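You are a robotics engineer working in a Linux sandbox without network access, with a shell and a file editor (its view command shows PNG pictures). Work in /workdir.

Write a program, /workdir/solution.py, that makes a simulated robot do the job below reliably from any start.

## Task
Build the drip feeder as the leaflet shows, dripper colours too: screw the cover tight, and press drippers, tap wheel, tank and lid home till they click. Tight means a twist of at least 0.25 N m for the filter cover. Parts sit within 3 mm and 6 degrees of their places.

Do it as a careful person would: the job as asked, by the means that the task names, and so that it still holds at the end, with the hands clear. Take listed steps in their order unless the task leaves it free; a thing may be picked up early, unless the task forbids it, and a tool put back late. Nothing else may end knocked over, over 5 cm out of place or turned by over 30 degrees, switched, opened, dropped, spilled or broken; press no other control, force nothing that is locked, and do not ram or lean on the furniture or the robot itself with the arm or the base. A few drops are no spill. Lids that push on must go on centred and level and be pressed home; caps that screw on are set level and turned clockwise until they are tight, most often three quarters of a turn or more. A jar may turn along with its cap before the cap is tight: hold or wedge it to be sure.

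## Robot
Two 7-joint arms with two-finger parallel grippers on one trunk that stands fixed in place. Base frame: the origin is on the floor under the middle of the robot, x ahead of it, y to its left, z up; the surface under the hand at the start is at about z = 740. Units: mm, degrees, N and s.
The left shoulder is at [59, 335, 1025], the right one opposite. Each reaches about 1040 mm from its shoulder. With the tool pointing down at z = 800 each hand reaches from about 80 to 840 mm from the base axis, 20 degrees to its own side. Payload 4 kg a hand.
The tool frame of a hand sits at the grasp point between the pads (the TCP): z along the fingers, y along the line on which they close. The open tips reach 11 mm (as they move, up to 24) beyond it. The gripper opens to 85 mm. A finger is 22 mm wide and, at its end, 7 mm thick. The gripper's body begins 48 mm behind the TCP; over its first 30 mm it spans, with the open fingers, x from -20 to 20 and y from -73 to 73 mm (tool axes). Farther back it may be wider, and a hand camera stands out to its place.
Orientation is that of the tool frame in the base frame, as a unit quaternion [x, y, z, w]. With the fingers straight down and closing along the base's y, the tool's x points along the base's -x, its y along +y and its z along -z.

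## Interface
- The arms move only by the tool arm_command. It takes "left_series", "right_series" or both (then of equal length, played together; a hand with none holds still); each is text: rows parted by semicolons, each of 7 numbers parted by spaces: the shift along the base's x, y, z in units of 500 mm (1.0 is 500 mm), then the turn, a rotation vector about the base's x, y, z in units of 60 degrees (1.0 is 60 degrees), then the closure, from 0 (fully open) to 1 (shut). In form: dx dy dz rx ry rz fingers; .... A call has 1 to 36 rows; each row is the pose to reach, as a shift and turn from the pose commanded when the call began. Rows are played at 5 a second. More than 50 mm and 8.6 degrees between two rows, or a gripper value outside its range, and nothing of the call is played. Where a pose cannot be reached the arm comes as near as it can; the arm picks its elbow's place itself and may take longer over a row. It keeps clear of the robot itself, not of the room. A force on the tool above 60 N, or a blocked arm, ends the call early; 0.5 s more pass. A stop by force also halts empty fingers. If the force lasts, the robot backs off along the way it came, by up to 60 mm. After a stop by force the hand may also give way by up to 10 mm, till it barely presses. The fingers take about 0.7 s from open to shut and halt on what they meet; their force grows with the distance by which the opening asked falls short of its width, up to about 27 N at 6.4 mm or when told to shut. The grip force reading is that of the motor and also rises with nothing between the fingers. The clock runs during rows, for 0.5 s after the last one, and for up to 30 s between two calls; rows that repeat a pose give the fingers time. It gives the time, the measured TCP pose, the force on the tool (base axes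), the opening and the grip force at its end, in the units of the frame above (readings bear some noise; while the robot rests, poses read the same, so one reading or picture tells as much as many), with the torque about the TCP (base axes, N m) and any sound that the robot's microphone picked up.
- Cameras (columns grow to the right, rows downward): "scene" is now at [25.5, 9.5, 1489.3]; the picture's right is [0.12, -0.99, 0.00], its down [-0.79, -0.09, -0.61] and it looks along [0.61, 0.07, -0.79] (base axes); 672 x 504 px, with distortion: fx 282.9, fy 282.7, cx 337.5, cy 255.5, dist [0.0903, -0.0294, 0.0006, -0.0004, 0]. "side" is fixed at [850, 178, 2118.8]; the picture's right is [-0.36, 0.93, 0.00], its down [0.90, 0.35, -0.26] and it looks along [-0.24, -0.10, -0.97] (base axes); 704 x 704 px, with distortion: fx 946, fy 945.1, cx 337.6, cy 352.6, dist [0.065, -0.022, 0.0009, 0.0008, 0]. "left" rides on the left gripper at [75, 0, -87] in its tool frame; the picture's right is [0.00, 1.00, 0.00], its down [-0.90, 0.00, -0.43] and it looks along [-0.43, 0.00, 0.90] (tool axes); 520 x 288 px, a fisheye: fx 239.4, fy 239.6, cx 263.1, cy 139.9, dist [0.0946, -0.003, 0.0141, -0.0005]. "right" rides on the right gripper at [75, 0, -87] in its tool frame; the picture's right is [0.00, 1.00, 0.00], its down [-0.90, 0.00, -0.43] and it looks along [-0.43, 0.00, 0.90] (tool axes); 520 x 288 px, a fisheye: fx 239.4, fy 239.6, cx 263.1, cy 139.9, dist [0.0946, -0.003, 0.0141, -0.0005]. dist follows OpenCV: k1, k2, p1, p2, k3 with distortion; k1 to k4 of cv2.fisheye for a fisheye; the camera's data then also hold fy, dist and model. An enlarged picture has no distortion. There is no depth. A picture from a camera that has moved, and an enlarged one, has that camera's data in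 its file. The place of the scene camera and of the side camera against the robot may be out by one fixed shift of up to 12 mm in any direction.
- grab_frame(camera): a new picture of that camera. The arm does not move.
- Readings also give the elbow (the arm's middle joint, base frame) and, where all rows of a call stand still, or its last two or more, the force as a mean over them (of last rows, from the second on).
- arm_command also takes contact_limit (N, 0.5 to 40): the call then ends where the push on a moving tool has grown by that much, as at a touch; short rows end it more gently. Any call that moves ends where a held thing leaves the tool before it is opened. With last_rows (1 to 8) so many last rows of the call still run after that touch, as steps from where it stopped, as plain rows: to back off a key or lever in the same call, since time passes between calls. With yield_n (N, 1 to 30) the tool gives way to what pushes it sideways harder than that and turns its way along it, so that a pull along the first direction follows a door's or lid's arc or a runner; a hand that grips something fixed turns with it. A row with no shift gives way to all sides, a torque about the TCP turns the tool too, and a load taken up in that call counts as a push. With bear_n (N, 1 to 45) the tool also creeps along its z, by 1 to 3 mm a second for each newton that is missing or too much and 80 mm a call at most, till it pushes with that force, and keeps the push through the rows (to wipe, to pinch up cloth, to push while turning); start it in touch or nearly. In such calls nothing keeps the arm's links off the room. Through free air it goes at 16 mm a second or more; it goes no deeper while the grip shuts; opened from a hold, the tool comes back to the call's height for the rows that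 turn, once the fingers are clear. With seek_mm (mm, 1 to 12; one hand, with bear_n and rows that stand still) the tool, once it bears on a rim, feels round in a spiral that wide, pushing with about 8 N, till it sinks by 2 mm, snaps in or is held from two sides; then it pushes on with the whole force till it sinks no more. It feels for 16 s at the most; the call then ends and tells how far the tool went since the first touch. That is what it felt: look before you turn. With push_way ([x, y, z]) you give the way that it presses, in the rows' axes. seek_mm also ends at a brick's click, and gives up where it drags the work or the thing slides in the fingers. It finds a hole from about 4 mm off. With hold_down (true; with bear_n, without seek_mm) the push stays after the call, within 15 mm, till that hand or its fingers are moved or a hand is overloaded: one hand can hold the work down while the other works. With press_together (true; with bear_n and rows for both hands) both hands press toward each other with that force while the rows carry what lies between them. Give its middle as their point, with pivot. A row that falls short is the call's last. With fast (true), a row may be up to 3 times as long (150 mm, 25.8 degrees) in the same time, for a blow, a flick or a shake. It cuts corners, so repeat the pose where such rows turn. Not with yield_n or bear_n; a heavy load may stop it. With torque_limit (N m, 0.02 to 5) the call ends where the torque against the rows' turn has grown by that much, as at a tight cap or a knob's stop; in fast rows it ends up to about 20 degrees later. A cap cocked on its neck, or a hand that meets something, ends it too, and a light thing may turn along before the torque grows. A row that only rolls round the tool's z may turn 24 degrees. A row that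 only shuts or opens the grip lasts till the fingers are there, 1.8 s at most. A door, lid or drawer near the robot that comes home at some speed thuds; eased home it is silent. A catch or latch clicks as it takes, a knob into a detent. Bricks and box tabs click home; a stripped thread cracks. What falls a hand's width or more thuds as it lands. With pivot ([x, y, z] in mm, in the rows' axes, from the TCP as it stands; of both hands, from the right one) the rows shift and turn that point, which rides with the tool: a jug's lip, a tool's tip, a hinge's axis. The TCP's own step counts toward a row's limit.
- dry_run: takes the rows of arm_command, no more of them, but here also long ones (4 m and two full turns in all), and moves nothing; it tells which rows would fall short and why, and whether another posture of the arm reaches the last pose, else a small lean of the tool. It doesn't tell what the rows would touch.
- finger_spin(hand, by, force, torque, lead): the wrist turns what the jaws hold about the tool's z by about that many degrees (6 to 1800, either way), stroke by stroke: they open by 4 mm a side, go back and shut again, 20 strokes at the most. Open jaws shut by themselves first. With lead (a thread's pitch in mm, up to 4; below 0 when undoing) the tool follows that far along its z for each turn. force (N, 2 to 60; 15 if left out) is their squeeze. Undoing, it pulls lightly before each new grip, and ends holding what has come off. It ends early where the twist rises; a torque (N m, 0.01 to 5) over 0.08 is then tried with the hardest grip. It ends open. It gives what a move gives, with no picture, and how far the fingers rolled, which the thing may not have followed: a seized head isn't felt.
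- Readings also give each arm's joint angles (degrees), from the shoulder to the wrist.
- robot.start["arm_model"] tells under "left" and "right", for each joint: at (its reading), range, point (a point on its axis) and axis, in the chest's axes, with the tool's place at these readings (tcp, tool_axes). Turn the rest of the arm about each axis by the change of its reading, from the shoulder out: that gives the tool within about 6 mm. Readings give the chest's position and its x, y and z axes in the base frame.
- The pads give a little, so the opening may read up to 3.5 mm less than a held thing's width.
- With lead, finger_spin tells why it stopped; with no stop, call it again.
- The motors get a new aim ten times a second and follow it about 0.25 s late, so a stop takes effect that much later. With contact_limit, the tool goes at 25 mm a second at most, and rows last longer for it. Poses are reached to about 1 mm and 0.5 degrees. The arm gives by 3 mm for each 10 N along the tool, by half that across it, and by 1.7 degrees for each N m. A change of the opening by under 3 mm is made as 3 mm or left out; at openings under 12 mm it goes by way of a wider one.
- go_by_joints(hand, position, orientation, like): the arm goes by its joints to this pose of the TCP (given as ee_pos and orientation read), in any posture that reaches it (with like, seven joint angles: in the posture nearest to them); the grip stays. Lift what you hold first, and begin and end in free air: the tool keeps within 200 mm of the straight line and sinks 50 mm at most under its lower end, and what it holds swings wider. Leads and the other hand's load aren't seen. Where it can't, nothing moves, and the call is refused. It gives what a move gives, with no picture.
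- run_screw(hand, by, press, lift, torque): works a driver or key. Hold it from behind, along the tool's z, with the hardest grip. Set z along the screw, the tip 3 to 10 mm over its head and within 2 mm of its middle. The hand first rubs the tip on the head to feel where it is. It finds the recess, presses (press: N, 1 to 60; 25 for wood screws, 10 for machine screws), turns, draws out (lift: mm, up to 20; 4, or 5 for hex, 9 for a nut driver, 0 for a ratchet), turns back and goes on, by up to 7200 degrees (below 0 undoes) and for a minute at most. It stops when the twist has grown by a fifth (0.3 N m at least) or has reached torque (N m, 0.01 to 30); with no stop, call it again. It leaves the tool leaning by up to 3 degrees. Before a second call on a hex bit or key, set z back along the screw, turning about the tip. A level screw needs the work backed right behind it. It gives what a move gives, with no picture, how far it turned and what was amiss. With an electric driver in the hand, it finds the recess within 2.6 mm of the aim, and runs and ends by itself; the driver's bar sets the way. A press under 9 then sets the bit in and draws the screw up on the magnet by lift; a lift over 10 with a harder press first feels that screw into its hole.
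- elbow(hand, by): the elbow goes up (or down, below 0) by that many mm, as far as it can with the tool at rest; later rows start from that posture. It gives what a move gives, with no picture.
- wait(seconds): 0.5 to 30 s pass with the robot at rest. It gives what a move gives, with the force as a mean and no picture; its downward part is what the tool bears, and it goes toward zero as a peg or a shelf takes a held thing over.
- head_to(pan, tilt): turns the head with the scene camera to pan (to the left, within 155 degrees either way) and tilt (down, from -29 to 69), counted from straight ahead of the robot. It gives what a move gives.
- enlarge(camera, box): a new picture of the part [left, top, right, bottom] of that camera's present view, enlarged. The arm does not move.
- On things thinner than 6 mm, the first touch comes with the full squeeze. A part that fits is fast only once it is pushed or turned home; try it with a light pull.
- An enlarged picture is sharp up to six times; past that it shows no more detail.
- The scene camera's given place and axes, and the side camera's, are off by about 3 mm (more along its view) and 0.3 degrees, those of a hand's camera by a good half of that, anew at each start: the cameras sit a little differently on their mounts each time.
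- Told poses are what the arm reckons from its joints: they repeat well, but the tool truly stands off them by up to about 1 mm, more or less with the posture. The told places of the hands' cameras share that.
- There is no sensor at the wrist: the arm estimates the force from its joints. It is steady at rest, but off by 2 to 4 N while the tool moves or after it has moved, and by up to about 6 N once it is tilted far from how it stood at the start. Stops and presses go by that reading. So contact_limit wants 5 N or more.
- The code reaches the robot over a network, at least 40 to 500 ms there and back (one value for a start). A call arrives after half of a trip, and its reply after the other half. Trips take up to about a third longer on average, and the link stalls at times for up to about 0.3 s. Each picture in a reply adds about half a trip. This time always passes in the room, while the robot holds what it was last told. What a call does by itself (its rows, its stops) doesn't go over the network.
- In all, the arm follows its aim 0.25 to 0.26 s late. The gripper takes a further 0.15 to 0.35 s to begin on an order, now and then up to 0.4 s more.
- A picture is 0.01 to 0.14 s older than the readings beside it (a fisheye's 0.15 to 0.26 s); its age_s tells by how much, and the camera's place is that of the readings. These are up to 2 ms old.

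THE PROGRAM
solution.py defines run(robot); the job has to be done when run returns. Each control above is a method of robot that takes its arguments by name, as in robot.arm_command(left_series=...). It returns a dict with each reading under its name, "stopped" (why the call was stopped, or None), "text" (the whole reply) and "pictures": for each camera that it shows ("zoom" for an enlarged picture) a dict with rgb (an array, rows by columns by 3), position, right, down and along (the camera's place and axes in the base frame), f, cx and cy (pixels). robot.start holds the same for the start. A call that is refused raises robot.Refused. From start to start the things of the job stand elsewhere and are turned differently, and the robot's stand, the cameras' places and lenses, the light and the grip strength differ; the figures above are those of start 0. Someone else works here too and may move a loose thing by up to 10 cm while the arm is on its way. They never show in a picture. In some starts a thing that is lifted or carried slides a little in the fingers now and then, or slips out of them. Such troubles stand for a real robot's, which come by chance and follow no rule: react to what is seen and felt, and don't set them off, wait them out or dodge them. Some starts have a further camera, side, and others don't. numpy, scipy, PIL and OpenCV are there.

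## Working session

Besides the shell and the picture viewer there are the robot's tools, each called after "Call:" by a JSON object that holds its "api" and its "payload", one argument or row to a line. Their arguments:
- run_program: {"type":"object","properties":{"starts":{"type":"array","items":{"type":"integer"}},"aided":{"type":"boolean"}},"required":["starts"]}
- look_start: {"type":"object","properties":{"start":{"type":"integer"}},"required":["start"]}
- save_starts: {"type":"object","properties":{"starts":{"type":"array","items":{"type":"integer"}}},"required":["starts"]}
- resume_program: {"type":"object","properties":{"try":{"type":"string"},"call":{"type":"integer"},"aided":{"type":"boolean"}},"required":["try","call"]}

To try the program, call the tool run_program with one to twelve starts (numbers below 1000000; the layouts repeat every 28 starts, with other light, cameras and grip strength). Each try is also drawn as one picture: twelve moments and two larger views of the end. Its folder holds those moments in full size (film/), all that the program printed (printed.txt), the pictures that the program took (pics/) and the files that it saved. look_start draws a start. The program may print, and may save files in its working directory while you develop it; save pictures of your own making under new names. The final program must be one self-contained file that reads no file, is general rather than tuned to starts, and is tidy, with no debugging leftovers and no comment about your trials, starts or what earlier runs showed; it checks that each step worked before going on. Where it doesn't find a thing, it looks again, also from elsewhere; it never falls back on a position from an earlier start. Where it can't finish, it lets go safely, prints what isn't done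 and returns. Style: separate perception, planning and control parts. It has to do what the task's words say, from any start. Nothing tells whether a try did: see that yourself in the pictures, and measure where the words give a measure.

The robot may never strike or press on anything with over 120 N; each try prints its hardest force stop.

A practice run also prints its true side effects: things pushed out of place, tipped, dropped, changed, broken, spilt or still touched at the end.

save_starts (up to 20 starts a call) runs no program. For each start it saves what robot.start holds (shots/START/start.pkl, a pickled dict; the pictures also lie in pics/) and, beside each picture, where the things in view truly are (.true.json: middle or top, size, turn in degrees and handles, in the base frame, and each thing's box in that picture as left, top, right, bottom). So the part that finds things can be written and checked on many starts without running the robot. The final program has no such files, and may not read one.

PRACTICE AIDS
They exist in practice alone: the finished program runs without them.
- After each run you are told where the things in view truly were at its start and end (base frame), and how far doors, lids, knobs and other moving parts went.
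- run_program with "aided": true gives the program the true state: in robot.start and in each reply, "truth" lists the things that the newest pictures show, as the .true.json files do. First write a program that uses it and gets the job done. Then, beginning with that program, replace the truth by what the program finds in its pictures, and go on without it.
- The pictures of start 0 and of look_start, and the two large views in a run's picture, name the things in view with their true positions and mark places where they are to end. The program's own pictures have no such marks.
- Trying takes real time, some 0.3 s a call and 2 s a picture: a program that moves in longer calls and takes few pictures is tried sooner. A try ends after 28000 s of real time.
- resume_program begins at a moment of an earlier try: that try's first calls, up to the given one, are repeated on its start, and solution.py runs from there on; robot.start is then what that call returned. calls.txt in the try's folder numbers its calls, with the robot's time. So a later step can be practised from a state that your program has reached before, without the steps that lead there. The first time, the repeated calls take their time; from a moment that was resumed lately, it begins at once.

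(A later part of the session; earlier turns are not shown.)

```bash
cd /workdir && ls && ls src && wc -l src/*.py && cat mk.sh && cat src/d_kinematics.py src/e1_paths.py
```

```text
mk.sh
old
pics
runs
shots
solution.py
src
start0
tmp
a_geometry.py
b_models.py
c_perception.py
d_kinematics.py
e1_paths.py
e2_grasps.py
f_control.py
g_cell.py
h_task.py
   144 src/a_geometry.py
   535 src/b_models.py
   593 src/c_perception.py
   109 src/d_kinematics.py
   156 src/e1_paths.py
   291 src/e2_grasps.py
   192 src/f_control.py
   219 src/g_cell.py
   256 src/h_task.py
  2495 total
#!/bin/bash
cd /workdir; if [ "$1" = final ]; then cat src/*.py > solution.py; else cat src/*.py tmp/dev.py $1 > solution.py; fi; python3 -c "import ast;ast.parse(open('solution.py').read())"; python3 -m pyflakes solution.py 2>/dev/null


# ----------------------------------------------------------------------------------------
# Planning: arm kinematics
# ----------------------------------------------------------------------------------------

class ArmModel:
    """Forward and inverse kinematics of one 7-joint arm (roll and pitch joints by turns)."""

    SWIVELS = np.arange(-10.0, 81.0, 15.0)   # elbow, outward from straight up
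    BEST_SWIVEL = 30.0

    def __init__(self, model, chest):
        self.at = np.array(model["at"], float)
        self.limits = np.array(model["range"], float)
        self.points = chest.to_world(model["point"])
        self.axes = unit(np.array(model["axis"], float) @ chest.R.T)
        tool = Rotation.from_matrix(chest.R @ np.array(model["tool_axes"]).T).as_matrix()
        self.tool = Frame(chest.to_world(model["tcp"]), tool)
        tcp, axes, points, directions = (a[0] for a in self.forward(np.zeros((1, 7))))
        self.signs = np.sign(directions[:, 1] + directions[:, 2])
        self.zero_axes = axes
        self.shoulder = vec(*points[0, :2], points[1, 2])
        self.upper, self.fore = points[3, 2] - points[1, 2], points[5, 2] - points[3, 2]
        self.hand = tcp[2] - points[5, 2]
        self.side = np.sign(self.shoulder[1])

    def forward(self, joints):
        """TCP, tool axes, joint points and joint axes for a stack of postures."""
        R = np.tile(np.eye(3), (len(joints), 1, 1))
        shift = np.zeros((len(joints), 3))
        points, directions = [], []
        for i in range(7):
            points.append(R @ self.points[i] + shift)
            directions.append(R @ self.axes[i])
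            R = R @ turn(self.axes[i], joints[:, i] - self.at[i])
            shift = points[-1] - R @ self.points[i]
        return R @ self.tool.p + shift, R @ self.tool.R, np.stack(points, 1), np.stack(directions, 1)

    def forearm(self, joints):
        """The elbow's places, axes whose z runs from there to the wrist, and spheres that stand for the forearm."""
        _, _, points, directions = self.forward(joints)
        along = unit(points[:, 5] - points[:, 3])
        axes = np.stack([directions[:, 3], cross(along, directions[:, 3]), along], -1)
        return points[:, 3], axes, np.array([(0, 0, share * self.fore, 60) for share in (0, 0.25, 0.5, 0.75)])

    def postures(self, p, R):
        """Closed-form postures [pose, choice, joint] and their costs (infinite if out of range)."""
        span = (p - self.hand * R[:, :, 2] - self.shoulder)[:, None]
        length = norm(span)[..., None]
        along = span / length
        outward = self.side * unit(cross(UP, along))
        upward = self.side * cross(along, outward)
        reach = (self.upper ** 2 - self.fore ** 2 + length ** 2) / (2 * length)
        radius = np.sqrt(np.maximum(self.upper ** 2 - reach ** 2, 1e-6))
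        swivel = np.radians(self.SWIVELS)[None, :, None]
        elbow = reach * along + radius * (np.cos(swivel) * upward + np.sin(swivel) * outward)

        def roll_pitch(direction):
            roll = np.degrees(np.arctan2(direction[..., 1], direction[..., 0])).ravel()
            pitch = angle_between(direction, UP).ravel()
            return roll, pitch, turn(UP, roll) @ turn(Y, pitch)

        q1, q2, shoulder = roll_pitch(elbow)
        q3, q4, bend = roll_pitch(np.einsum("nji,nj->ni", shoulder, (span - elbow).reshape(-1, 3)))
        wanted = np.repeat(R @ self.zero_axes.T, len(self.SWIVELS), 0)
        rest = (shoulder @ bend).transpose(0, 2, 1) @ wanted
        q5, q6, wrist = roll_pitch(rest[:, :, 2])
        last = wrist.transpose(0, 2, 1) @ rest
        q7 = np.degrees(np.arctan2(last[:, 1, 0], last[:, 0, 0]))
        plain = np.stack([q1, q2, q3, q4, q5, q6, q7], -1).reshape(len(p), -1, 7)
        flipped = plain * vec(1, 1, 1, 1, 1, -1, 1) + vec(0, 0, 0, 0, 180, 0, 180)
        joints = (np.concatenate([plain, flipped], 1) * self.signs + 180) % 360 - 180
        room = norm(span + vec(0, 2 * self.shoulder[1], 0))   # from the wrist to the other arm's shoulder
        costs = self.cost(joints, np.tile(self.SWIVELS, 2)) + np.clip(270 - room, 0, None) / 25
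        return joints, np.where((length[..., 0] < self.upper + self.fore - 6) & (room > 190), costs, np.inf)

    def swivel(self, joints):
        _, _, _, elbow, _, wrist, _ = self.forward(joints[None])[2][0] - self.shoulder
        outward = self.side * unit(cross(UP, wrist))
        return np.degrees(np.arctan2(elbow @ outward, self.side * elbow @ cross(unit(wrist), outward)))

    def cost(self, joints, swivel):
        """Grows near joint limits, an upright upper arm, a straight wrist and an odd elbow."""
        margin = np.minimum(joints - self.limits[:, 0], self.limits[:, 1] - joints)
        cost = 2 * (np.clip(1 - margin / 30, 0, 1) ** 2).sum(-1)
        cost += 2 * np.clip(1 - np.abs(joints[..., [1, 5]]) / 30, 0, 1).sum(-1)
        cost += ((swivel - self.BEST_SWIVEL) / 45) ** 2 + 0.7 * (joints[..., 5] < 0)
        return np.where(margin.min(-1) > 7, cost, np.inf)

    def best_posture(self, frame, near):
        """The best posture for a pose, seen from the posture `near`, and its cost."""
        joints, costs = (a[0] for a in self.postures(frame.p[None], frame.R[None]))
        best = (costs + np.abs(joints - near).max(1) / 150).argmin()
        return joints[best], costs[best]

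    def follow(self, joints, frame):
        """The posture next to `joints` that puts the tool at the frame, or None."""
        joints = joints.copy()
        for _ in range(25):
            p, R, points, directions = (a[0] for a in self.forward(joints[None]))
            error = np.r_[frame.p - p, 300 * np.radians(rotvec(frame.R @ R.T))]
            if norm(error) < 0.3:
                inside = (joints > self.limits[:, 0] + 2) & (joints < self.limits[:, 1] - 2)
                return joints if inside.all() else None
            jacobian = np.hstack([cross(directions, p - points), 300 * directions]).T
            step = jacobian.T @ np.linalg.solve(jacobian @ jacobian.T + 30 * np.eye(6), error)
            joints += np.degrees(step) * min(1, 0.25 / max(np.abs(step).max(), 1e-9))
        return None


# ----------------------------------------------------------------------------------------
# Planning: free space and paths
# ----------------------------------------------------------------------------------------

ARCHES = np.array([(0, 0, 0), (0, 0, 30), (0, 0, 70), (-40, 0, 120), (-100, 0, 60), (-120, 0, 180)], float)
PATH_ROOM = 22.0   # the gap that a travelling hand keeps
FOREARM_ROOM = 30.0
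BRISK, GENTLE = (46.0, 8.2), (18.0, 6.0)   # shift and turn from row to row, of an empty and of a loaded hand


def parking_place(side):
    return vec(380, 560 * side, 1000)


def obstacles(world, model, without=None):
    """The solids that this arm must keep off, the other, parked hand among them."""
    parked = Cylinder(parking_place(-model.side) + 200 * UP, UP, 220, 100)
    return world.solids(without) + [parked]


def clearance(solids, p, R, spheres, cap=30.0):
    """Least gap (up to `cap`) between the solids and spheres carried by each of the tool poses."""
    points = (spheres[:, :3] @ R.transpose(0, 2, 1) + p[:, None]).reshape(-1, 3)
    radii = np.tile(spheres[:, 3], len(p))
    gaps = np.full(len(points), cap)
    low, high = (points - radii[:, None]).min(0) - cap, (points + radii[:, None]).max(0) + cap
    for solid in solids:
        if (solid.centre + solid.extent > low).all() and (solid.centre - solid.extent < high).all():
            near = np.flatnonzero(points[:, 2] - radii - cap < solid.centre[2] + solid.extent[2])
            gaps[near] = np.minimum(gaps[near], solid.distance(points[near]) - radii[near])
    return gaps.reshape(len(p), -1).min(1)


def shortfall(value, wanted):
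    """0 when a clearance is as wanted, 1 when there is none."""
    return np.clip(1 - value / wanted, 0, None)


def part_spheres(part):
    """Spheres that enclose a part."""
    shape = part.shape
    heights = np.linspace(-1, 1, 5) * max(shape.half - shape.radius / 2, 0)
    return np.array([(*part.at(h), 1.15 * shape.radius) for h in heights])


def path_shares():
    """Along a fine path: how much of the way is done, and how much of the arch is risen."""
    share = np.linspace(0, 1, 121)
    return share * share * (3 - 2 * share), np.sin(np.pi / 2 * np.clip(np.minimum(share, 1 - share) / 0.3, 0, 1))


def straight_path(start, goal, long_way):
    """Tool poses of a straight travel that rolls the short or the long way round."""
    swing = align(start.R[:, 2], goal.R[:, 2])
    twist = rotvec(start.R.T @ swing.T @ goal.R)[2]
    twist -= 360 * np.sign(twist) * long_way
    travel, _ = path_shares()
    return start.p + np.outer(travel, goal.p - start.p), turns(np.outer(travel, rotvec(swing))) @ start.R @ turn(UP, travel * twist)


def joint_path(model, joints, end, start, goal):
    """Tool poses of a travel on which all joints move evenly."""
    travel, _ = path_shares()
    p, R, _, _ = model.forward(joints + np.outer(travel, end - joints))
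    p += np.outer(1 - travel, start.p - p[0]) + np.outer(travel, goal.p - p[-1])
    return p, turns(np.outer(1 - travel, rotvec(start.R @ R[0].T)) + np.outer(travel, rotvec(goal.R @ R[-1].T))) @ R


def space_rows(p, R, step, turn_step):
    """Pick from a fine path the poses that make rows of even length, gentler at both ends."""
    length = np.r_[0, np.cumsum(np.maximum(norm(np.diff(p, axis=0)) / step, turn_between(R[1:], R[:-1]) / turn_step))]
    ease = min(0.4, length[-1] / 3)
    marks = np.r_[np.linspace(ease, length[-1] - ease, int(np.ceil(length[-1] - 2 * ease)) + 1), length[-1]]
    at = np.interp(marks, length, np.arange(len(p)))
    before = np.minimum(at.astype(int), len(p) - 2)
    return [Frame(p[i] + s * (p[i + 1] - p[i]), turns(s * rotvec(R[i + 1] @ R[i].T)) @ R[i])
            for i, s in zip(before, at - before)]


class PathPlanner:
    """Finds clear ways that an arm can follow; `spheres` stand for its hand and what that holds."""

    def __init__(self, model, solids, spheres, pace):
        self.model, self.solids, self.spheres, self.pace = model, solids, spheres, pace

    def gaps(self, p, R):
        return clearance(self.solids, p, R, self.spheres)

    def follow(self, joints, rows):
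        """The posture in which the rows leave the arm; None if it cannot follow them or its forearm has no room."""
        postures = [joints]
        for row in rows:
            postures.append(self.model.follow(postures[-1], row))
            if postures[-1] is None:
                return None
        gaps = clearance(self.solids, *self.model.forearm(np.array(postures)), FOREARM_ROOM)
        return postures[-1] if gaps.min() > gaps[0] - 10 else None

    def arched(self, joints, p, R):
        """The rows of the lowest arch of a path that is clear and can be followed, and the posture at its end."""
        ends, tries = self.gaps(p[[0, -1]], R[[0, -1]]), 0
        for lift in ARCHES:
            raised = p + np.outer(path_shares()[1], lift)
            needed = np.minimum(ends[0] + norm(raised - p[0]) / 8, ends[1] + norm(raised - p[-1]) / 8) - 1
            if tries < 3 and (self.gaps(raised[::2], R[::2]) >= np.minimum(needed[::2], PATH_ROOM)).all():
                rows, tries = space_rows(raised, R, *self.pace), tries + 1
                posture = self.follow(joints, rows)
                if posture is not None:
                    return rows, posture
        return None, None

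    def legs(self, joints, start, goal):
        """Direct ways into a fair posture as (rows, posture at the end), best first."""
        model, found = self.model, []
        end, fair = model.best_posture(goal, joints)
        for path in (straight_path(start, goal, False), straight_path(start, goal, True),
                     joint_path(model, joints, end, start, goal)):
            rows, posture = self.arched(joints, *path)
            excess = model.cost(posture, model.swivel(posture)) - min(fair, 6) if rows else np.inf
            if excess < 3.5:
                found.append((excess + len(rows) * self.pace[1] / 120, rows, posture))
                if found[-1][0] < 2.2:
                    break
        return [leg[1:] for leg in sorted(found, key=lambda leg: leg[0])]

    def waypoints(self, start, goal):
        """Free poses to go by when there is no direct way: backed off from either end, then out in the open."""
        poses = [end.shifted(rise * UP - back * end.R[:, 2]) for back, rise in ((70, 30), (20, 110)) for end in (start, goal)]
        places = vec(500, 200 * self.model.side, 1020), vec(620, 380 * self.model.side, 1020)
        poses += [Frame(place, R) for place in places for R in (goal.R, start.R)]
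        poses += [Frame(place, tool_axes(yaw, lean)) for lean in (0.0, 45.0, -45.0) for place in places
                  for yaw in (0.0, 90.0, 270.0, 180.0)]
        return [pose for pose in poses if self.gaps(pose.p[None], pose.R[None])[0] > 10]

    def routes(self, joints, start, goal):
        """The rows of ways to the goal, the direct ones first."""
        for rows, _ in self.legs(joints, start, goal):
            yield rows
        for waypoint in self.waypoints(start, goal):
            for first, posture in self.legs(joints, start, waypoint):
                for second, _ in self.legs(posture, waypoint, goal):
                    yield first + second

    def way_out(self, joints, start):
        """The straight shift that best takes the hand clear of what it has let go."""
        shares, back = np.linspace(0.15, 1, 7), -start.R[:, 2]

        def merit(shift):
            gaps = self.gaps(start.p + np.outer(shares, shift), np.tile(start.R, (len(shares), 1, 1)))
            reachable = self.follow(joints, [start.shifted(shift * share) for share in shares[::3]]) is not None
            return 5 * min(gaps.min(), 3) + gaps[-1] + 30 * reachable

        inward = unit(self.model.shoulder - start.p)
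        return max((60 * unit(way) for way in (back, back + UP, UP, UP + back + inward / 2, back + inward / 2)), key=merit)
```

```bash
cd /workdir && cat src/f_control.py src/g_cell.py
```

```text
# ----------------------------------------------------------------------------------------
# Control: the link to the robot, the cameras and the motions of one arm
# ----------------------------------------------------------------------------------------

class Trouble(Exception):
    """A step that did not work and may be tried again."""
    weight = 1   # how many setbacks it counts for


class NoWay(Trouble):
    """A hand cannot get to a pose."""


class NoGrasp(Trouble):
    """The next part is not to be found, or no hand can take it."""
    weight = 4


class Link:
    """Calls the robot and keeps its newest readings."""

    def __init__(self, robot):
        self.robot = robot
        self.readings = dict(robot.start)
        self.clicks = 0   # how often a part was heard to snap in
        self.pops = 0     # and to spring out again

    def call(self, name, **arguments):
        try:
            reply = getattr(self.robot, name)(**arguments)
        except self.robot.Refused as refusal:
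            raise Trouble(f"{name} was refused: {refusal}") from refusal
        self.readings.update(reply)
        sounds = " ".join(re.findall(r"^heard:(.*)", reply["text"], re.MULTILINE))
        self.clicks += len(re.findall("snap|click", sounds))
        self.pops += sounds.count("pop")
        return reply

    @property
    def latched(self):
        """How many parts are snapped in, by what was heard."""
        return self.clicks - self.pops


class Camera:
    """Takes enlarged pictures. `correction` is how far it truly sits from its told place on its carrier."""

    def __init__(self, link, name, picture, carrier):
        self.link, self.name, self.carrier = link, name, carrier
        self.whole = View.of(picture)
        self.mount = carrier().inverse() @ self.whole.frame
        self.fisheye, self.distortion = picture.get("model") == "fisheye", picture.get("dist", (0, 0))[:2]
        self.correction = np.zeros(3)

    def pixels(self, points):
        """Where points show in the whole, distorted picture."""
        local = (self.carrier() @ self.mount).to_local(points)
        radius = norm(local[..., :2])[..., None] + 1e-9
        spread = np.arctan2(radius, local[..., 2:])
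        spread = spread if self.fisheye else np.tan(np.minimum(spread, 0.95))
        bent = spread * (1 + self.distortion[0] * spread ** 2 + self.distortion[1] * spread ** 4)
        return self.whole.middle + self.whole.focal * bent * local[..., :2] / radius

    def sees(self, points):
        pixels = self.pixels(points)
        return ((pixels > 0) & (pixels < self.whole.size)).all()

    def enlarge(self, middle, half):
        half = half * min(1, *((self.whole.size / 2 - 0.1) / half))
        middle = np.clip(middle, half + 0.05, self.whole.size - half - 0.05)
        reply = self.link.call("enlarge", camera=self.name, box=np.r_[middle - half, middle + half].tolist())
        view = View.of(reply["pictures"]["zoom"])
        view.frame = view.frame.shifted(self.carrier().R @ self.correction)
        return view

    def look(self, points):
        """A square picture that just holds these points."""
        pixels = self.pixels(points)
        return self.enlarge((pixels.min(0) + pixels.max(0)) / 2, np.full(2, max(*np.ptp(pixels, axis=0), 48) / 2))

    def scan(self, points, columns=3, rows=2):
        """A large picture of these points, put together from tiles."""
        pixels = np.clip(self.pixels(points), 0, self.whole.size)
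        low, high = pixels.min(0), pixels.max(0)
        half = self.whole.size * (0.53 * (high - low) / (columns, rows) / self.whole.size).max()
        step = (high - low) / (columns, rows)
        return View.mosaic([self.enlarge(low + (vec(column, row) + 0.5) * step, half)
                            for row in range(rows) for column in range(columns)])


class Arm:
    """One arm with its gripper and its camera."""

    FULL_OPENING = 85.2
    MOST_ROWS = 34   # of a call's 36, two are kept for coming to rest

    def __init__(self, link, name):
        self.link, self.name = link, name
        chest = Frame(vec(*link.readings["chest position"]), np.array(link.readings["chest axes"]).T)
        self.model = ArmModel(link.readings["arm_model"][name], chest)
        self.camera = Camera(link, name, link.robot.start["pictures"][name], lambda: self.tool)
        self.asked_opening = self.FULL_OPENING
        self.load = None   # the part in the fingers, in the tool frame

    def reading(self, key):
        return np.array(self.link.readings[f"{self.name}_{key}"], float)

    @property
    def tool(self):
        return Frame(self.reading("ee_pos"), Rotation.from_quat(self.reading("orientation")).as_matrix())

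    @property
    def joints(self):
        return self.reading("joint angles")

    @property
    def opening(self):
        return float(self.reading("opening"))

    @property
    def gripper(self):
        return Gripper(self.tool, self.opening)

    @property
    def gripping(self):
        return self.opening > self.asked_opening + 1

    @property
    def held(self):
        return self.load.moved(self.tool)

    def series(self, poses):
        """The rows that lead through these poses, as the argument of a call."""
        tool, closure = self.tool, 1 - self.asked_opening / self.FULL_OPENING
        rows = [(*(pose.p - tool.p) / 500, *rotvec(pose.R @ tool.R.T) / 60, closure) for pose in poses]
        return {f"{self.name}_series": ";".join(" ".join(f"{v:.6f}" for v in row) for row in rows)}

    def one_call(self, poses):
        """As many of the poses as one call can hold: its turns count from its start, up to half a turn."""
        angles = turn_between(np.array([pose.R for pose in poses[:self.MOST_ROWS]]), self.tool.R)
        return poses[:np.argmax(np.r_[angles > 165, True])]

    def can_play(self, poses):
        return "fall short" not in self.link.call("dry_run", **self.series(self.one_call(poses)))["text"]

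    def play(self, poses, **options):
        """One call. A stop is trouble unless the options ask for one; then it is told.

        Fingers that lose their load open at once, so that they seize nothing else.
        """
        load, opening = self.load, self.opening
        stopped = self.link.call("arm_command", **self.series(poses), **options)["stopped"]
        if load and (not self.gripping or stopped and self.opening < opening - 2.5):
            self.release(opening + 2 * FINGER_ROOM)
            raise Trouble(f"the {load.name} has slipped out of the fingers")
        if stopped and not options:
            raise Trouble(f"the {self.name} arm was {stopped}")
        return bool(stopped)

    def move(self, target, step=25.0, **options):
        """Go straight to a pose, `step` mm a row, easing out at the end."""
        shift, spin = target.p - self.tool.p, rotvec(target.R @ self.tool.R.T)
        count = int(np.clip(np.ceil(max(norm(shift) / step, norm(spin) / 6)), 1, self.MOST_ROWS))
        shares = np.r_[np.arange(1, count) / count, 1 - 0.3 / count, 1]
        return self.play([Frame(self.tool.p + s * shift, turns(s * spin) @ self.tool.R) for s in shares], **options)

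    def feel_to(self, target, step=5.0):
        """Go straight to a pose, but stop at a touch. Tells whether the hand got there."""
        return not self.move(target, step, contact_limit=8) or norm(self.tool.p - target.p) < 3

    def shift(self, by, step=25.0, **options):
        return self.move(self.tool.shifted(by), step, **options)

    def press(self, force, **options):
        self.play([self.tool] * 8, bear_n=force, push_way=[0, 0, -1], **options)

    def set_fingers(self, opening):
        self.asked_opening = float(np.clip(opening, 0, self.FULL_OPENING))
        self.link.call("arm_command", **self.series([self.tool] * 3))

    def release(self, opening):
        self.load = None
        self.set_fingers(opening)

    def spin(self, degrees, torque, pitch):
        """Turn a cap clockwise; tells how far the fingers rolled and whether the twist rose to `torque`."""
        text = self.link.call("finger_spin", hand=self.name, by=degrees, force=60, torque=torque, lead=pitch)["text"]
        self.asked_opening = self.opening
        rolled = re.search(r"fingers rolled: (-?[\d.]+)", text)
        return float(rolled[1]) if rolled else 0.0, "rose to the torque asked for" in text


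# ----------------------------------------------------------------------------------------
# Control: moving about the table and looking at it
# ----------------------------------------------------------------------------------------

SURVEY_CORNERS = np.array([(380, -760, TABLE_Z), (380, 760, TABLE_Z), (170, 0, TABLE_Z), (1060, 0, 1010)])
CUBE = np.vstack([np.eye(3), -np.eye(3)])


class Workcell:
    """Both arms and the head, and what they have found out about the table."""

    def __init__(self, robot):
        self.link = Link(robot)
        self.arms = [Arm(self.link, name) for name in ("left", "right")]
        self.head = None
        self.world = None
        self.doubted = []   # parts that a close look did not find where they were thought to be

    def path_planner(self, arm):
        spheres = [Gripper.spheres(arm.opening), part_spheres(arm.load) if arm.load else Gripper.finger_spheres(arm.asked_opening)]
        solids = obstacles(self.world, arm.model) + self.world.heaps if self.world else []
        return PathPlanner(arm.model, solids, np.vstack(spheres), GENTLE if arm.load else BRISK)

    def travel(self, arm, goal):
        """Bring a hand to a pose by a clear way."""
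        planner, rest = self.path_planner(arm), []
        for _ in range(8):
            routes = itertools.chain([rest] if rest else [], planner.routes(arm.joints, arm.tool, goal))
            rows = next(filter(arm.can_play, itertools.islice(routes, 12)), None)
            if rows is None:
                break
            batch = arm.one_call(rows)
            arm.play(batch + 2 * batch[-1:])
            rest = rows[len(batch):]
            if not rest and arm.tool.is_near(goal, 4, 3):
                return
        raise NoWay(f"the {arm.name} hand finds no clear way")

    def withdraw(self, arm):
        arm.shift(self.path_planner(arm).way_out(arm.joints, arm.tool), 12)

    def park(self, arm):
        place = parking_place(arm.model.side)
        if norm(arm.tool.p - place) > 20:
            goals = [Frame(place, tool_axes(yaw)) for yaw in AZIMUTHS]
            rated = [arm.model.best_posture(goal, arm.joints) for goal in goals]
            self.travel(arm, goals[np.argmin([cost + np.abs(joints - arm.joints).max() / 100 for joints, cost in rated])])

    def make_room(self, working=None):
        """Park the arms that are not the working one."""
        for arm in self.arms:
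            if arm is not working:
                self.park(arm)

    def visit(self, arm, pose, opening):
        self.make_room(arm)
        arm.asked_opening = opening
        self.travel(arm, pose)

    def tour(self, stops):
        """Go to each of these (arm, pose) that can be reached, and give the arm once it is there."""
        for arm, pose in stops:
            if np.isfinite(pose_cost(self.world, arm, pose)):
                try:
                    self.visit(arm, pose, Arm.FULL_OPENING)
                except NoWay:
                    continue
                yield arm

    def calibrate(self, arm):
        """Find out where a hand's camera truly sits, against one background or another."""
        for place in (parking_place(arm.model.side), vec(450, 250 * arm.model.side, 1000)):
            arm.asked_opening = 60
            self.travel(arm, Frame(place, arm.tool.R))
            view = arm.camera.look(arm.tool.to_world([(0, -45, 0), (0, 45, 0), (0, 0, 20)]))
            error = find_camera_error(view, arm.gripper)
            if error is not None:
                arm.camera.correction = error
                return

    def overview(self, pan):
        """A large picture of the whole table from the head."""
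        self.make_room()
        self.link.call("head_to", pan=pan, tilt=50)
        picture = self.link.call("grab_frame", camera="scene")["pictures"]["scene"]
        self.head = Camera(self.link, "scene", picture, lambda: Frame(np.zeros(3), np.eye(3)))
        return self.head.scan(SURVEY_CORNERS, 4, 2)

    def get_bearings(self):
        """Find the fixtures, what the leaflet asks for, and the parts."""
        self.world = None
        for arm in self.arms:
            self.calibrate(arm)
        for pan in (0, 15, -15):
            view = self.overview(pan)
            world = find_fixtures(view)
            if min(world.board.score, world.feeder.score, world.leaflet.score) > LEAST_SCORE:
                break
        else:
            raise Trouble("the board, the feeder's base or the leaflet is not to be seen")
        self.world, rough = world, world.feeder
        self.locate_feeder()
        self.head.correction = world.feeder.centre - rough.centre
        motion = Frame(self.head.correction, np.eye(3))
        view.frame, world.leaflet = motion @ view.frame, world.leaflet.moved(motion)
        world.board = Board(Frame(vec(*motion.to_world(world.board.centre)[:2], BOARD_Z), world.board.frame.R))
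        colours = self.read_leaflet(view)
        world.seats = [Part(shape, COLOURS.get(shape) or colours[i], world.feeder.frame.to_world(place), UP)
                       for shape, fitting in FITTINGS.items() for i, place in enumerate(fitting.places)]
        world.loose = find_loose(view, world, world.missing(), False)
        world.heaps = find_heaps(view, world)
        self.sweep()

    def locate_feeder(self):
        """Measure the place of the feeder's base from close by."""
        world, rough = self.world, self.world.feeder
        rise = max([200] + [part.centre[2] + part.shape.half + 80 - BOARD_Z for part in world.built])
        place = vec(*rough.centre[:2], BOARD_Z)
        for arm in self.tour(plan_overlooks(world, self.arms, place, rise)):
            feeder = find_fixture(arm.camera.look(rough.solids()[0].corners()), Feeder, [place], 1)
            if feeder.score > 0.45:
                world.move_feeder(feeder)
                return
        raise Trouble("the feeder's base is not to be made out")

    def read_leaflet(self, overview):
        """The dripper colours: from the overview, from a closer picture or with a hand's camera."""
        def views():
            yield overview
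            self.make_room()
            yield self.head.look(panel)
            for arm in self.tour(plan_overlooks(self.world, self.arms, panel.mean(0) - 130 * X, 160)):
                yield arm.camera.look(panel)

        leaflet = self.world.leaflet
        panel = leaflet.sheet.to_world([(0, 0, 0), (0, -leaflet.WIDTH / 2, 0), (0, -leaflet.WIDTH / 4, leaflet.LENGTH / 3)])
        for view in views():
            colours = read_colour_order(view, leaflet)
            if colours:
                return colours
        raise Trouble("the leaflet's dripper colours are not to be read")

    def survey(self):
        """Look at the whole table again."""
        self.make_room()
        world, view = self.world, self.head.scan(SURVEY_CORNERS, 4, 2)
        feeder = find_fixture(view, Feeder, [world.feeder.centre], 2)
        moved = feeder.score > LEAST_SCORE and not feeder.frame.is_near(world.feeder.frame, 5, 2)
        if moved:
            world.move_feeder(feeder)
        world.take_in(find_loose(view, world, [seat.kind for seat in world.seats], hidden_by(view, solids_of(self.doubted))))
        world.heaps = find_heaps(view, world)
        if moved:
            self.locate_feeder()
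        self.sweep()

    def sweep(self):
        """Look for the missing parts with the hands' cameras, from one place after another."""
        world = self.world
        stops = ((arm, Frame(vec(x, y * arm.model.side, 1030), tool_axes(yaw)))
                 for x, yaw in ((470, 180), (640, 0), (370, 0)) for arm in self.arms for y in (130, 480) if world.missing())
        for arm in self.tour(stops):
            view = arm.camera.scan(arm.tool.to_world((-30, 0, 290) + CUBE * (220, 300, 0)), 2, 2)
            world.loose += find_loose(view, world, world.missing(), hidden_by(view, arm.gripper.solids() + solids_of(world.loose), 3))

    def look_again(self, arm, part):
        """A loose part as a hand's camera finds it now."""
        view = arm.camera.look(part.centre + (part.shape.half + part.shape.radius + 15) * CUBE)
        self.world.forget(part)
        found = find_again(view, self.world, part, arm.gripper)
        if found is None:
            self.doubted.append(part)
            raise Trouble(f"the {part.name} is not where it was")
        self.world.loose.append(found)
        return found

    def look_at_load(self, arm, strict=True):
        view = arm.camera.look(arm.held.centre + (arm.load.shape.size + 8) * CUBE)
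        part = fit_held(view, arm.gripper, arm.held)
        if part is not None:
            arm.load = part.moved(arm.tool.inverse())
        elif strict:
            raise Trouble(f"the {arm.load.name} is not to be made out in the fingers")

    def track_feeder(self, arm, point):
        """The feeder's base is loose and creeps: find it anew, as this arm reckons it, most truly around a point."""
        world = self.world
        blockers = arm.gripper.solids() + solids_of(world.loose + ([arm.held] if arm.load else []))
        feeder = fit_feeder(arm.camera.look(point + 150 * CUBE), world, point, blockers, 12)
        if feeder is None:
            raise Trouble("the feeder is not where it was")
        world.move_feeder(feeder)
        world.move_feeder(fit_feeder(arm.camera.look(point + 65 * CUBE), world, point, blockers, 2) or feeder)

    def look_at_seat(self, arm, seat):
        """Where the middle of the held part is to go. The seal follows the screen, which has some play."""
        self.track_feeder(arm, seat.at(-seat.shape.half))
        if seat.shape is not SEAL:
            return seat.centre
        screen = self.world.built[-1]
        blockers = arm.gripper.solids() + arm.held.solids() + self.world.feeder.solids()
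        screen = fit_upright(arm.camera.look(seat.centre + 40 * CUBE), screen, blockers) or screen
        return vec(*screen.centre[:2], seat.centre[2])

    def inspect(self, arm, seat, rise=0.0):
        """Look aslant at a part that was let go, `rise` over its seat. Gives it as it sits, and whether that is right."""
        self.travel(arm, plan_inspection(self.world, arm, seat.at(seat.shape.half + rise)))
        self.track_feeder(arm, seat.centre)
        wanted = replace(seat, centre=seat.centre + rise * UP)
        view = arm.camera.look(wanted.centre + (seat.shape.size + 15) * CUBE)
        blockers = arm.gripper.solids() + self.world.floors()
        part = fit_seated(view, wanted, blockers)
        if part is None:
            return wanted, False
        if norm(cross(part.centre - wanted.centre, unit(part.centre - view.eye))) > 2.7 or angle_between(part.axis, UP) > 5.5:
            return part, False
        return fit_upright(view, wanted, blockers) or wanted, True
```

```bash
cd /workdir && cat src/h_task.py
```

```text
# ----------------------------------------------------------------------------------------
# Control: building the feeder
# ----------------------------------------------------------------------------------------

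class Builder:
    """Takes the leaflet's steps one by one, checks each, and starts a step afresh after trouble."""

    MOST_ROUNDS, MOST_SETBACKS = 90, 24
    PUSHES = (12, 18, 25, 34)   # forces (N) that are tried in turn till a part clicks
    PITCH = 3.0                 # of the cover's thread
    MOST_TURN = 1700.0          # degrees by which it is turned in one go
    SNUG, TIGHT = 0.4, 0.6      # twists (N m) that end its run down and its last pull

    def __init__(self, robot):
        self.cell = Workcell(robot)
        self.ready = False      # the table has been measured
        self.upset = False      # something went wrong, and the table has to be looked at again
        self.on_thread = False  # the cover rests on its thread and has yet to be screwed down
        self.threaded = 0.0     # how far it has been turned
        self.patience = 0       # how often a part was shifted since one was last built in
        self.planned = []       # the tool poses of the attempt under way

    @property
    def world(self):
        return self.cell.world

    def undone(self):
        return [seat.name for seat in self.world.seats] if self.ready else ["all of the feeder"]

    def report(self):
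        if self.undone():
            return f"Not done: {', '.join(self.undone())}."
        if self.cell.link.latched < sum(FITTINGS[part.shape].clicks for part in self.world.built):
            return "Not done: all parts are in their places, but one was heard to spring out of its catch."
        return "The drip feeder is built."

    def fetch(self, grasp):
        """Look at a part from close by and pick it up. Gives the grasp as made, or None if it no longer suits."""
        arm = grasp.arm
        self.cell.visit(arm, grasp.standoff, grasp.opening)
        planner = GraspPlanner(self.world, arm, self.cell.look_again(arm, grasp.part), close=True)
        grasp = (planner.fitting if grasp.seat else planner.shifting)(grasp.cost + 2.5)
        if grasp is None or not grasp.standoff.is_near(arm.tool, 30, 25):
            return None
        arm.asked_opening = grasp.opening
        arm.move(grasp.standoff)
        arm.move(grasp.tool.shifted(-30 * grasp.tool.R[:, 2]))
        if not arm.feel_to(grasp.tool):
            arm.move(grasp.standoff)
            raise Trouble(f"the fingers met something on their way to the {grasp.part.name}")
        arm.set_fingers(grasp.width - 5 if FITTINGS[grasp.part.shape].soft else 0)
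        if not arm.gripping:
            arm.move(grasp.standoff)
            raise Trouble(f"the fingers missed the {grasp.part.name}")
        self.world.forget(grasp.part)
        arm.load = grasp.part.moved(arm.tool.inverse())
        if grasp.seat:
            arm.load.centre[1] = 0
        arm.shift(50 * UP, 15)
        return grasp

    def lay_down(self, arm, goal):
        self.cell.travel(arm, goal.shifted(HOVER * UP))
        arm.move(goal, 5, contact_limit=6)
        part = arm.held
        self.world.loose.append(part)
        arm.release(arm.opening + 16)
        self.cell.withdraw(arm)
        if arm.camera.sees(np.vstack(part.hulls())):
            self.cell.look_again(arm, part)

    def line_up(self, arm, seat):
        """Bring the held part just over its mate. Gives the tool pose that would put it home."""
        entry = FITTINGS[seat.shape].entry
        for _ in range(4):
            self.cell.look_at_load(arm)
            part, target = arm.held, self.cell.look_at_seat(arm, seat)
            home = arm.tool.turned(align(part.axis, UP), part.centre).shifted(target - part.centre)
            above = home.shifted((entry + 7) * UP)
            settled = arm.tool.is_near(above, 2, 4)
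            if not arm.tool.is_near(home.shifted((arm.tool.p - home.p) * UP), 5, 10):
                home = GraspPlanner(self.world, arm, part, close=True).seating(home, replace(seat, centre=target))
                if home is None:
                    raise Trouble(f"the {part.name} has slid too far in the fingers")
                self.cell.travel(arm, home.shifted((entry + HOVER) * UP))
            elif not arm.feel_to(above, 8):
                arm.shift(HOVER * UP)
                raise Trouble(f"the {part.name} meets something over its place")
            elif settled:
                return home
        raise Trouble(f"the {seat.name} does not come to rest over its place")

    def insert(self, arm, home, fitting):
        """Lower the held part into its seat and press it home if it is to click. Tells whether it got there."""
        def gap():
            return (arm.tool.p - home.p)[2] - fitting.thread

        link, latched = self.cell.link, self.cell.link.latched
        arm.move(home.shifted((fitting.thread - (6 if fitting.clicks else 2)) * UP), 2.5, contact_limit=6)
        if gap() > 3.5 and not fitting.soft:
            arm.press(self.PUSHES[0], seek_mm=4)
        if not fitting.clicks:
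            return gap() < 3.5
        for force in self.PUSHES:
            if gap() < 6:
                self.press_till_quiet(arm, force)
            if link.latched > latched:
                return True
        return False

    def press_till_quiet(self, arm, force):
        """After a click at the very end of a push the arm springs back and may undo it, so the push is repeated."""
        for _ in range(3):
            clicks = self.cell.link.clicks
            arm.press(force)
            if self.cell.link.clicks == clicks:
                return

    def install(self, grasp):
        arm, seat, fitting = grasp.arm, grasp.seat, FITTINGS[grasp.seat.shape]
        hover = (fitting.entry + HOVER) * UP
        self.cell.travel(arm, grasp.goal.shifted(hover))
        for _ in range(3):
            home = self.line_up(arm, seat)
            if self.insert(arm, home, fitting):
                break
            arm.move(home.shifted(hover), 8)
        else:
            raise Trouble(f"the {seat.name} does not go home")
        part, pops = replace(seat, centre=seat.centre + fitting.thread * UP, spoke=arm.held.spoke), self.cell.link.pops
        self.world.loose.append(part)
        arm.release(grasp.width + 2 * FINGER_ROOM)
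        if fitting.clicks and self.cell.link.pops == pops:
            self.tick_off(seat, part)
        self.cell.withdraw(arm)
        if not fitting.clicks:
            part = self.check_seated(arm, seat, fitting.thread)
            self.on_thread = bool(fitting.thread)
            if not self.on_thread:
                self.tick_off(seat, part)

    def check_seated(self, arm, seat, rise):
        """The part that was let go at this seat, as it sits there. It counts as loose until it is ticked off."""
        part, right = self.cell.inspect(arm, seat, rise)
        self.world.loose = [other for other in self.world.loose if other.shape is not seat.shape] + [part]
        if not right:
            raise Trouble(f"the {seat.name} does not sit right")
        return part

    def tick_off(self, seat, part):
        self.world.forget(part)
        self.world.seats.remove(seat)
        self.world.built.append(part)
        self.patience, self.cell.doubted, self.world.shunned = 0, [], []

    def screw_cover(self):
        """Screw the cover down. If it jams on the way, it is undone again, to be set on afresh."""
        seat = self.world.seats[0]
        plan = plan_screwing(self.world, self.cell.arms, seat.at(FITTINGS[COVER].thread))
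        if plan is None:
            raise Trouble("no hand reaches the filter cover from above")
        arm, before, there = plan
        self.planned, place = [before, there], seat.centre
        self.cell.visit(arm, before, 2 * COVER.radius + 18)
        self.cell.track_feeder(arm, seat.centre)
        before, there = before.shifted(seat.centre - place), there.shifted(seat.centre - place)
        if not arm.feel_to(there):
            arm.move(before)
            raise Trouble("the fingers met something on their way to the filter cover")
        tight, turned = False, 0.0
        while not tight and turned < self.MOST_TURN - 10:
            rolled, snug = arm.spin(self.MOST_TURN - turned, self.SNUG, self.PITCH)
            tight, turned = snug and rolled < 10, turned + max(rolled, 30)
            if snug:
                arm.spin(20, self.TIGHT, self.PITCH)
        self.threaded += turned
        if tight and self.threaded < 180 * FITTINGS[COVER].thread / self.PITCH:
            arm.spin(-self.threaded - 90, 1.0, -self.PITCH)
            arm.release(2 * COVER.radius + 18)
            self.on_thread, self.threaded = False, 0.0
        arm.move(before, 12)
        if not tight or not self.on_thread:
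            raise Trouble("the filter cover does not screw down tight")
        self.tick_off(seat, self.check_seated(arm, seat, 0.0))
        self.on_thread = False

    def put_aside(self, arm):
        """Lay down in the open whatever a hand still holds."""
        if arm.load:
            self.cell.look_at_load(arm, strict=False)
            goal, _ = GraspPlanner(self.world, arm, arm.held).laying(arm.tool, arm.joints, arm.opening)
            if goal is None:
                raise Trouble(f"there is no room to lay the {arm.load.name} down")
            self.planned = [goal]
            self.lay_down(arm, goal)

    def advance(self):
        """Do the next thing that is to be done."""
        self.planned = []
        if not self.ready:
            self.cell.get_bearings()
            self.ready, self.upset = True, False
        if self.upset:
            for arm in self.cell.arms:
                self.put_aside(arm)
            self.cell.survey()
            self.upset = False
        if self.on_thread:
            self.screw_cover()
            return
        grasp = plan_next_grasp(self.world, self.cell.arms, self.patience)
        if grasp is None:
            raise NoGrasp(f"the {self.world.seats[0].name} is not found, or not within reach")
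        self.planned = [grasp.tool, grasp.goal]
        grasp = self.fetch(grasp)
        if grasp and grasp.seat:
            self.install(grasp)
        elif grasp:
            self.patience += 1
            self.lay_down(grasp.arm, grasp.goal)
        else:
            self.world.shunned += self.planned[:1]

    def let_go(self, arm):
        """Free a hand for good: its load is lowered till it touches, and the hand is parked."""
        if arm.load:
            arm.shift((TABLE_Z - arm.held.centre[2]) * UP, 5, contact_limit=6)
            self.world.loose.append(arm.held)
            arm.release(arm.opening + 16)
            self.cell.withdraw(arm)
        self.cell.park(arm)

    def build(self):
        setbacks = 0
        for _ in range(self.MOST_ROUNDS):
            if not self.undone() or setbacks >= self.MOST_SETBACKS:
                break
            try:
                self.advance()
            except Trouble as trouble:
                print(f"Setback: {trouble}.")
                setbacks, self.upset = setbacks + trouble.weight, True
                if self.ready:
                    self.world.shunned += self.planned
        for step, arm in itertools.product((self.put_aside, self.let_go), self.cell.arms):
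            try:
                step(arm)
            except Trouble as trouble:
                print(f"While clearing the hands: {trouble}.")
        print(self.report())


def run(robot):
    Builder(robot).build()
```

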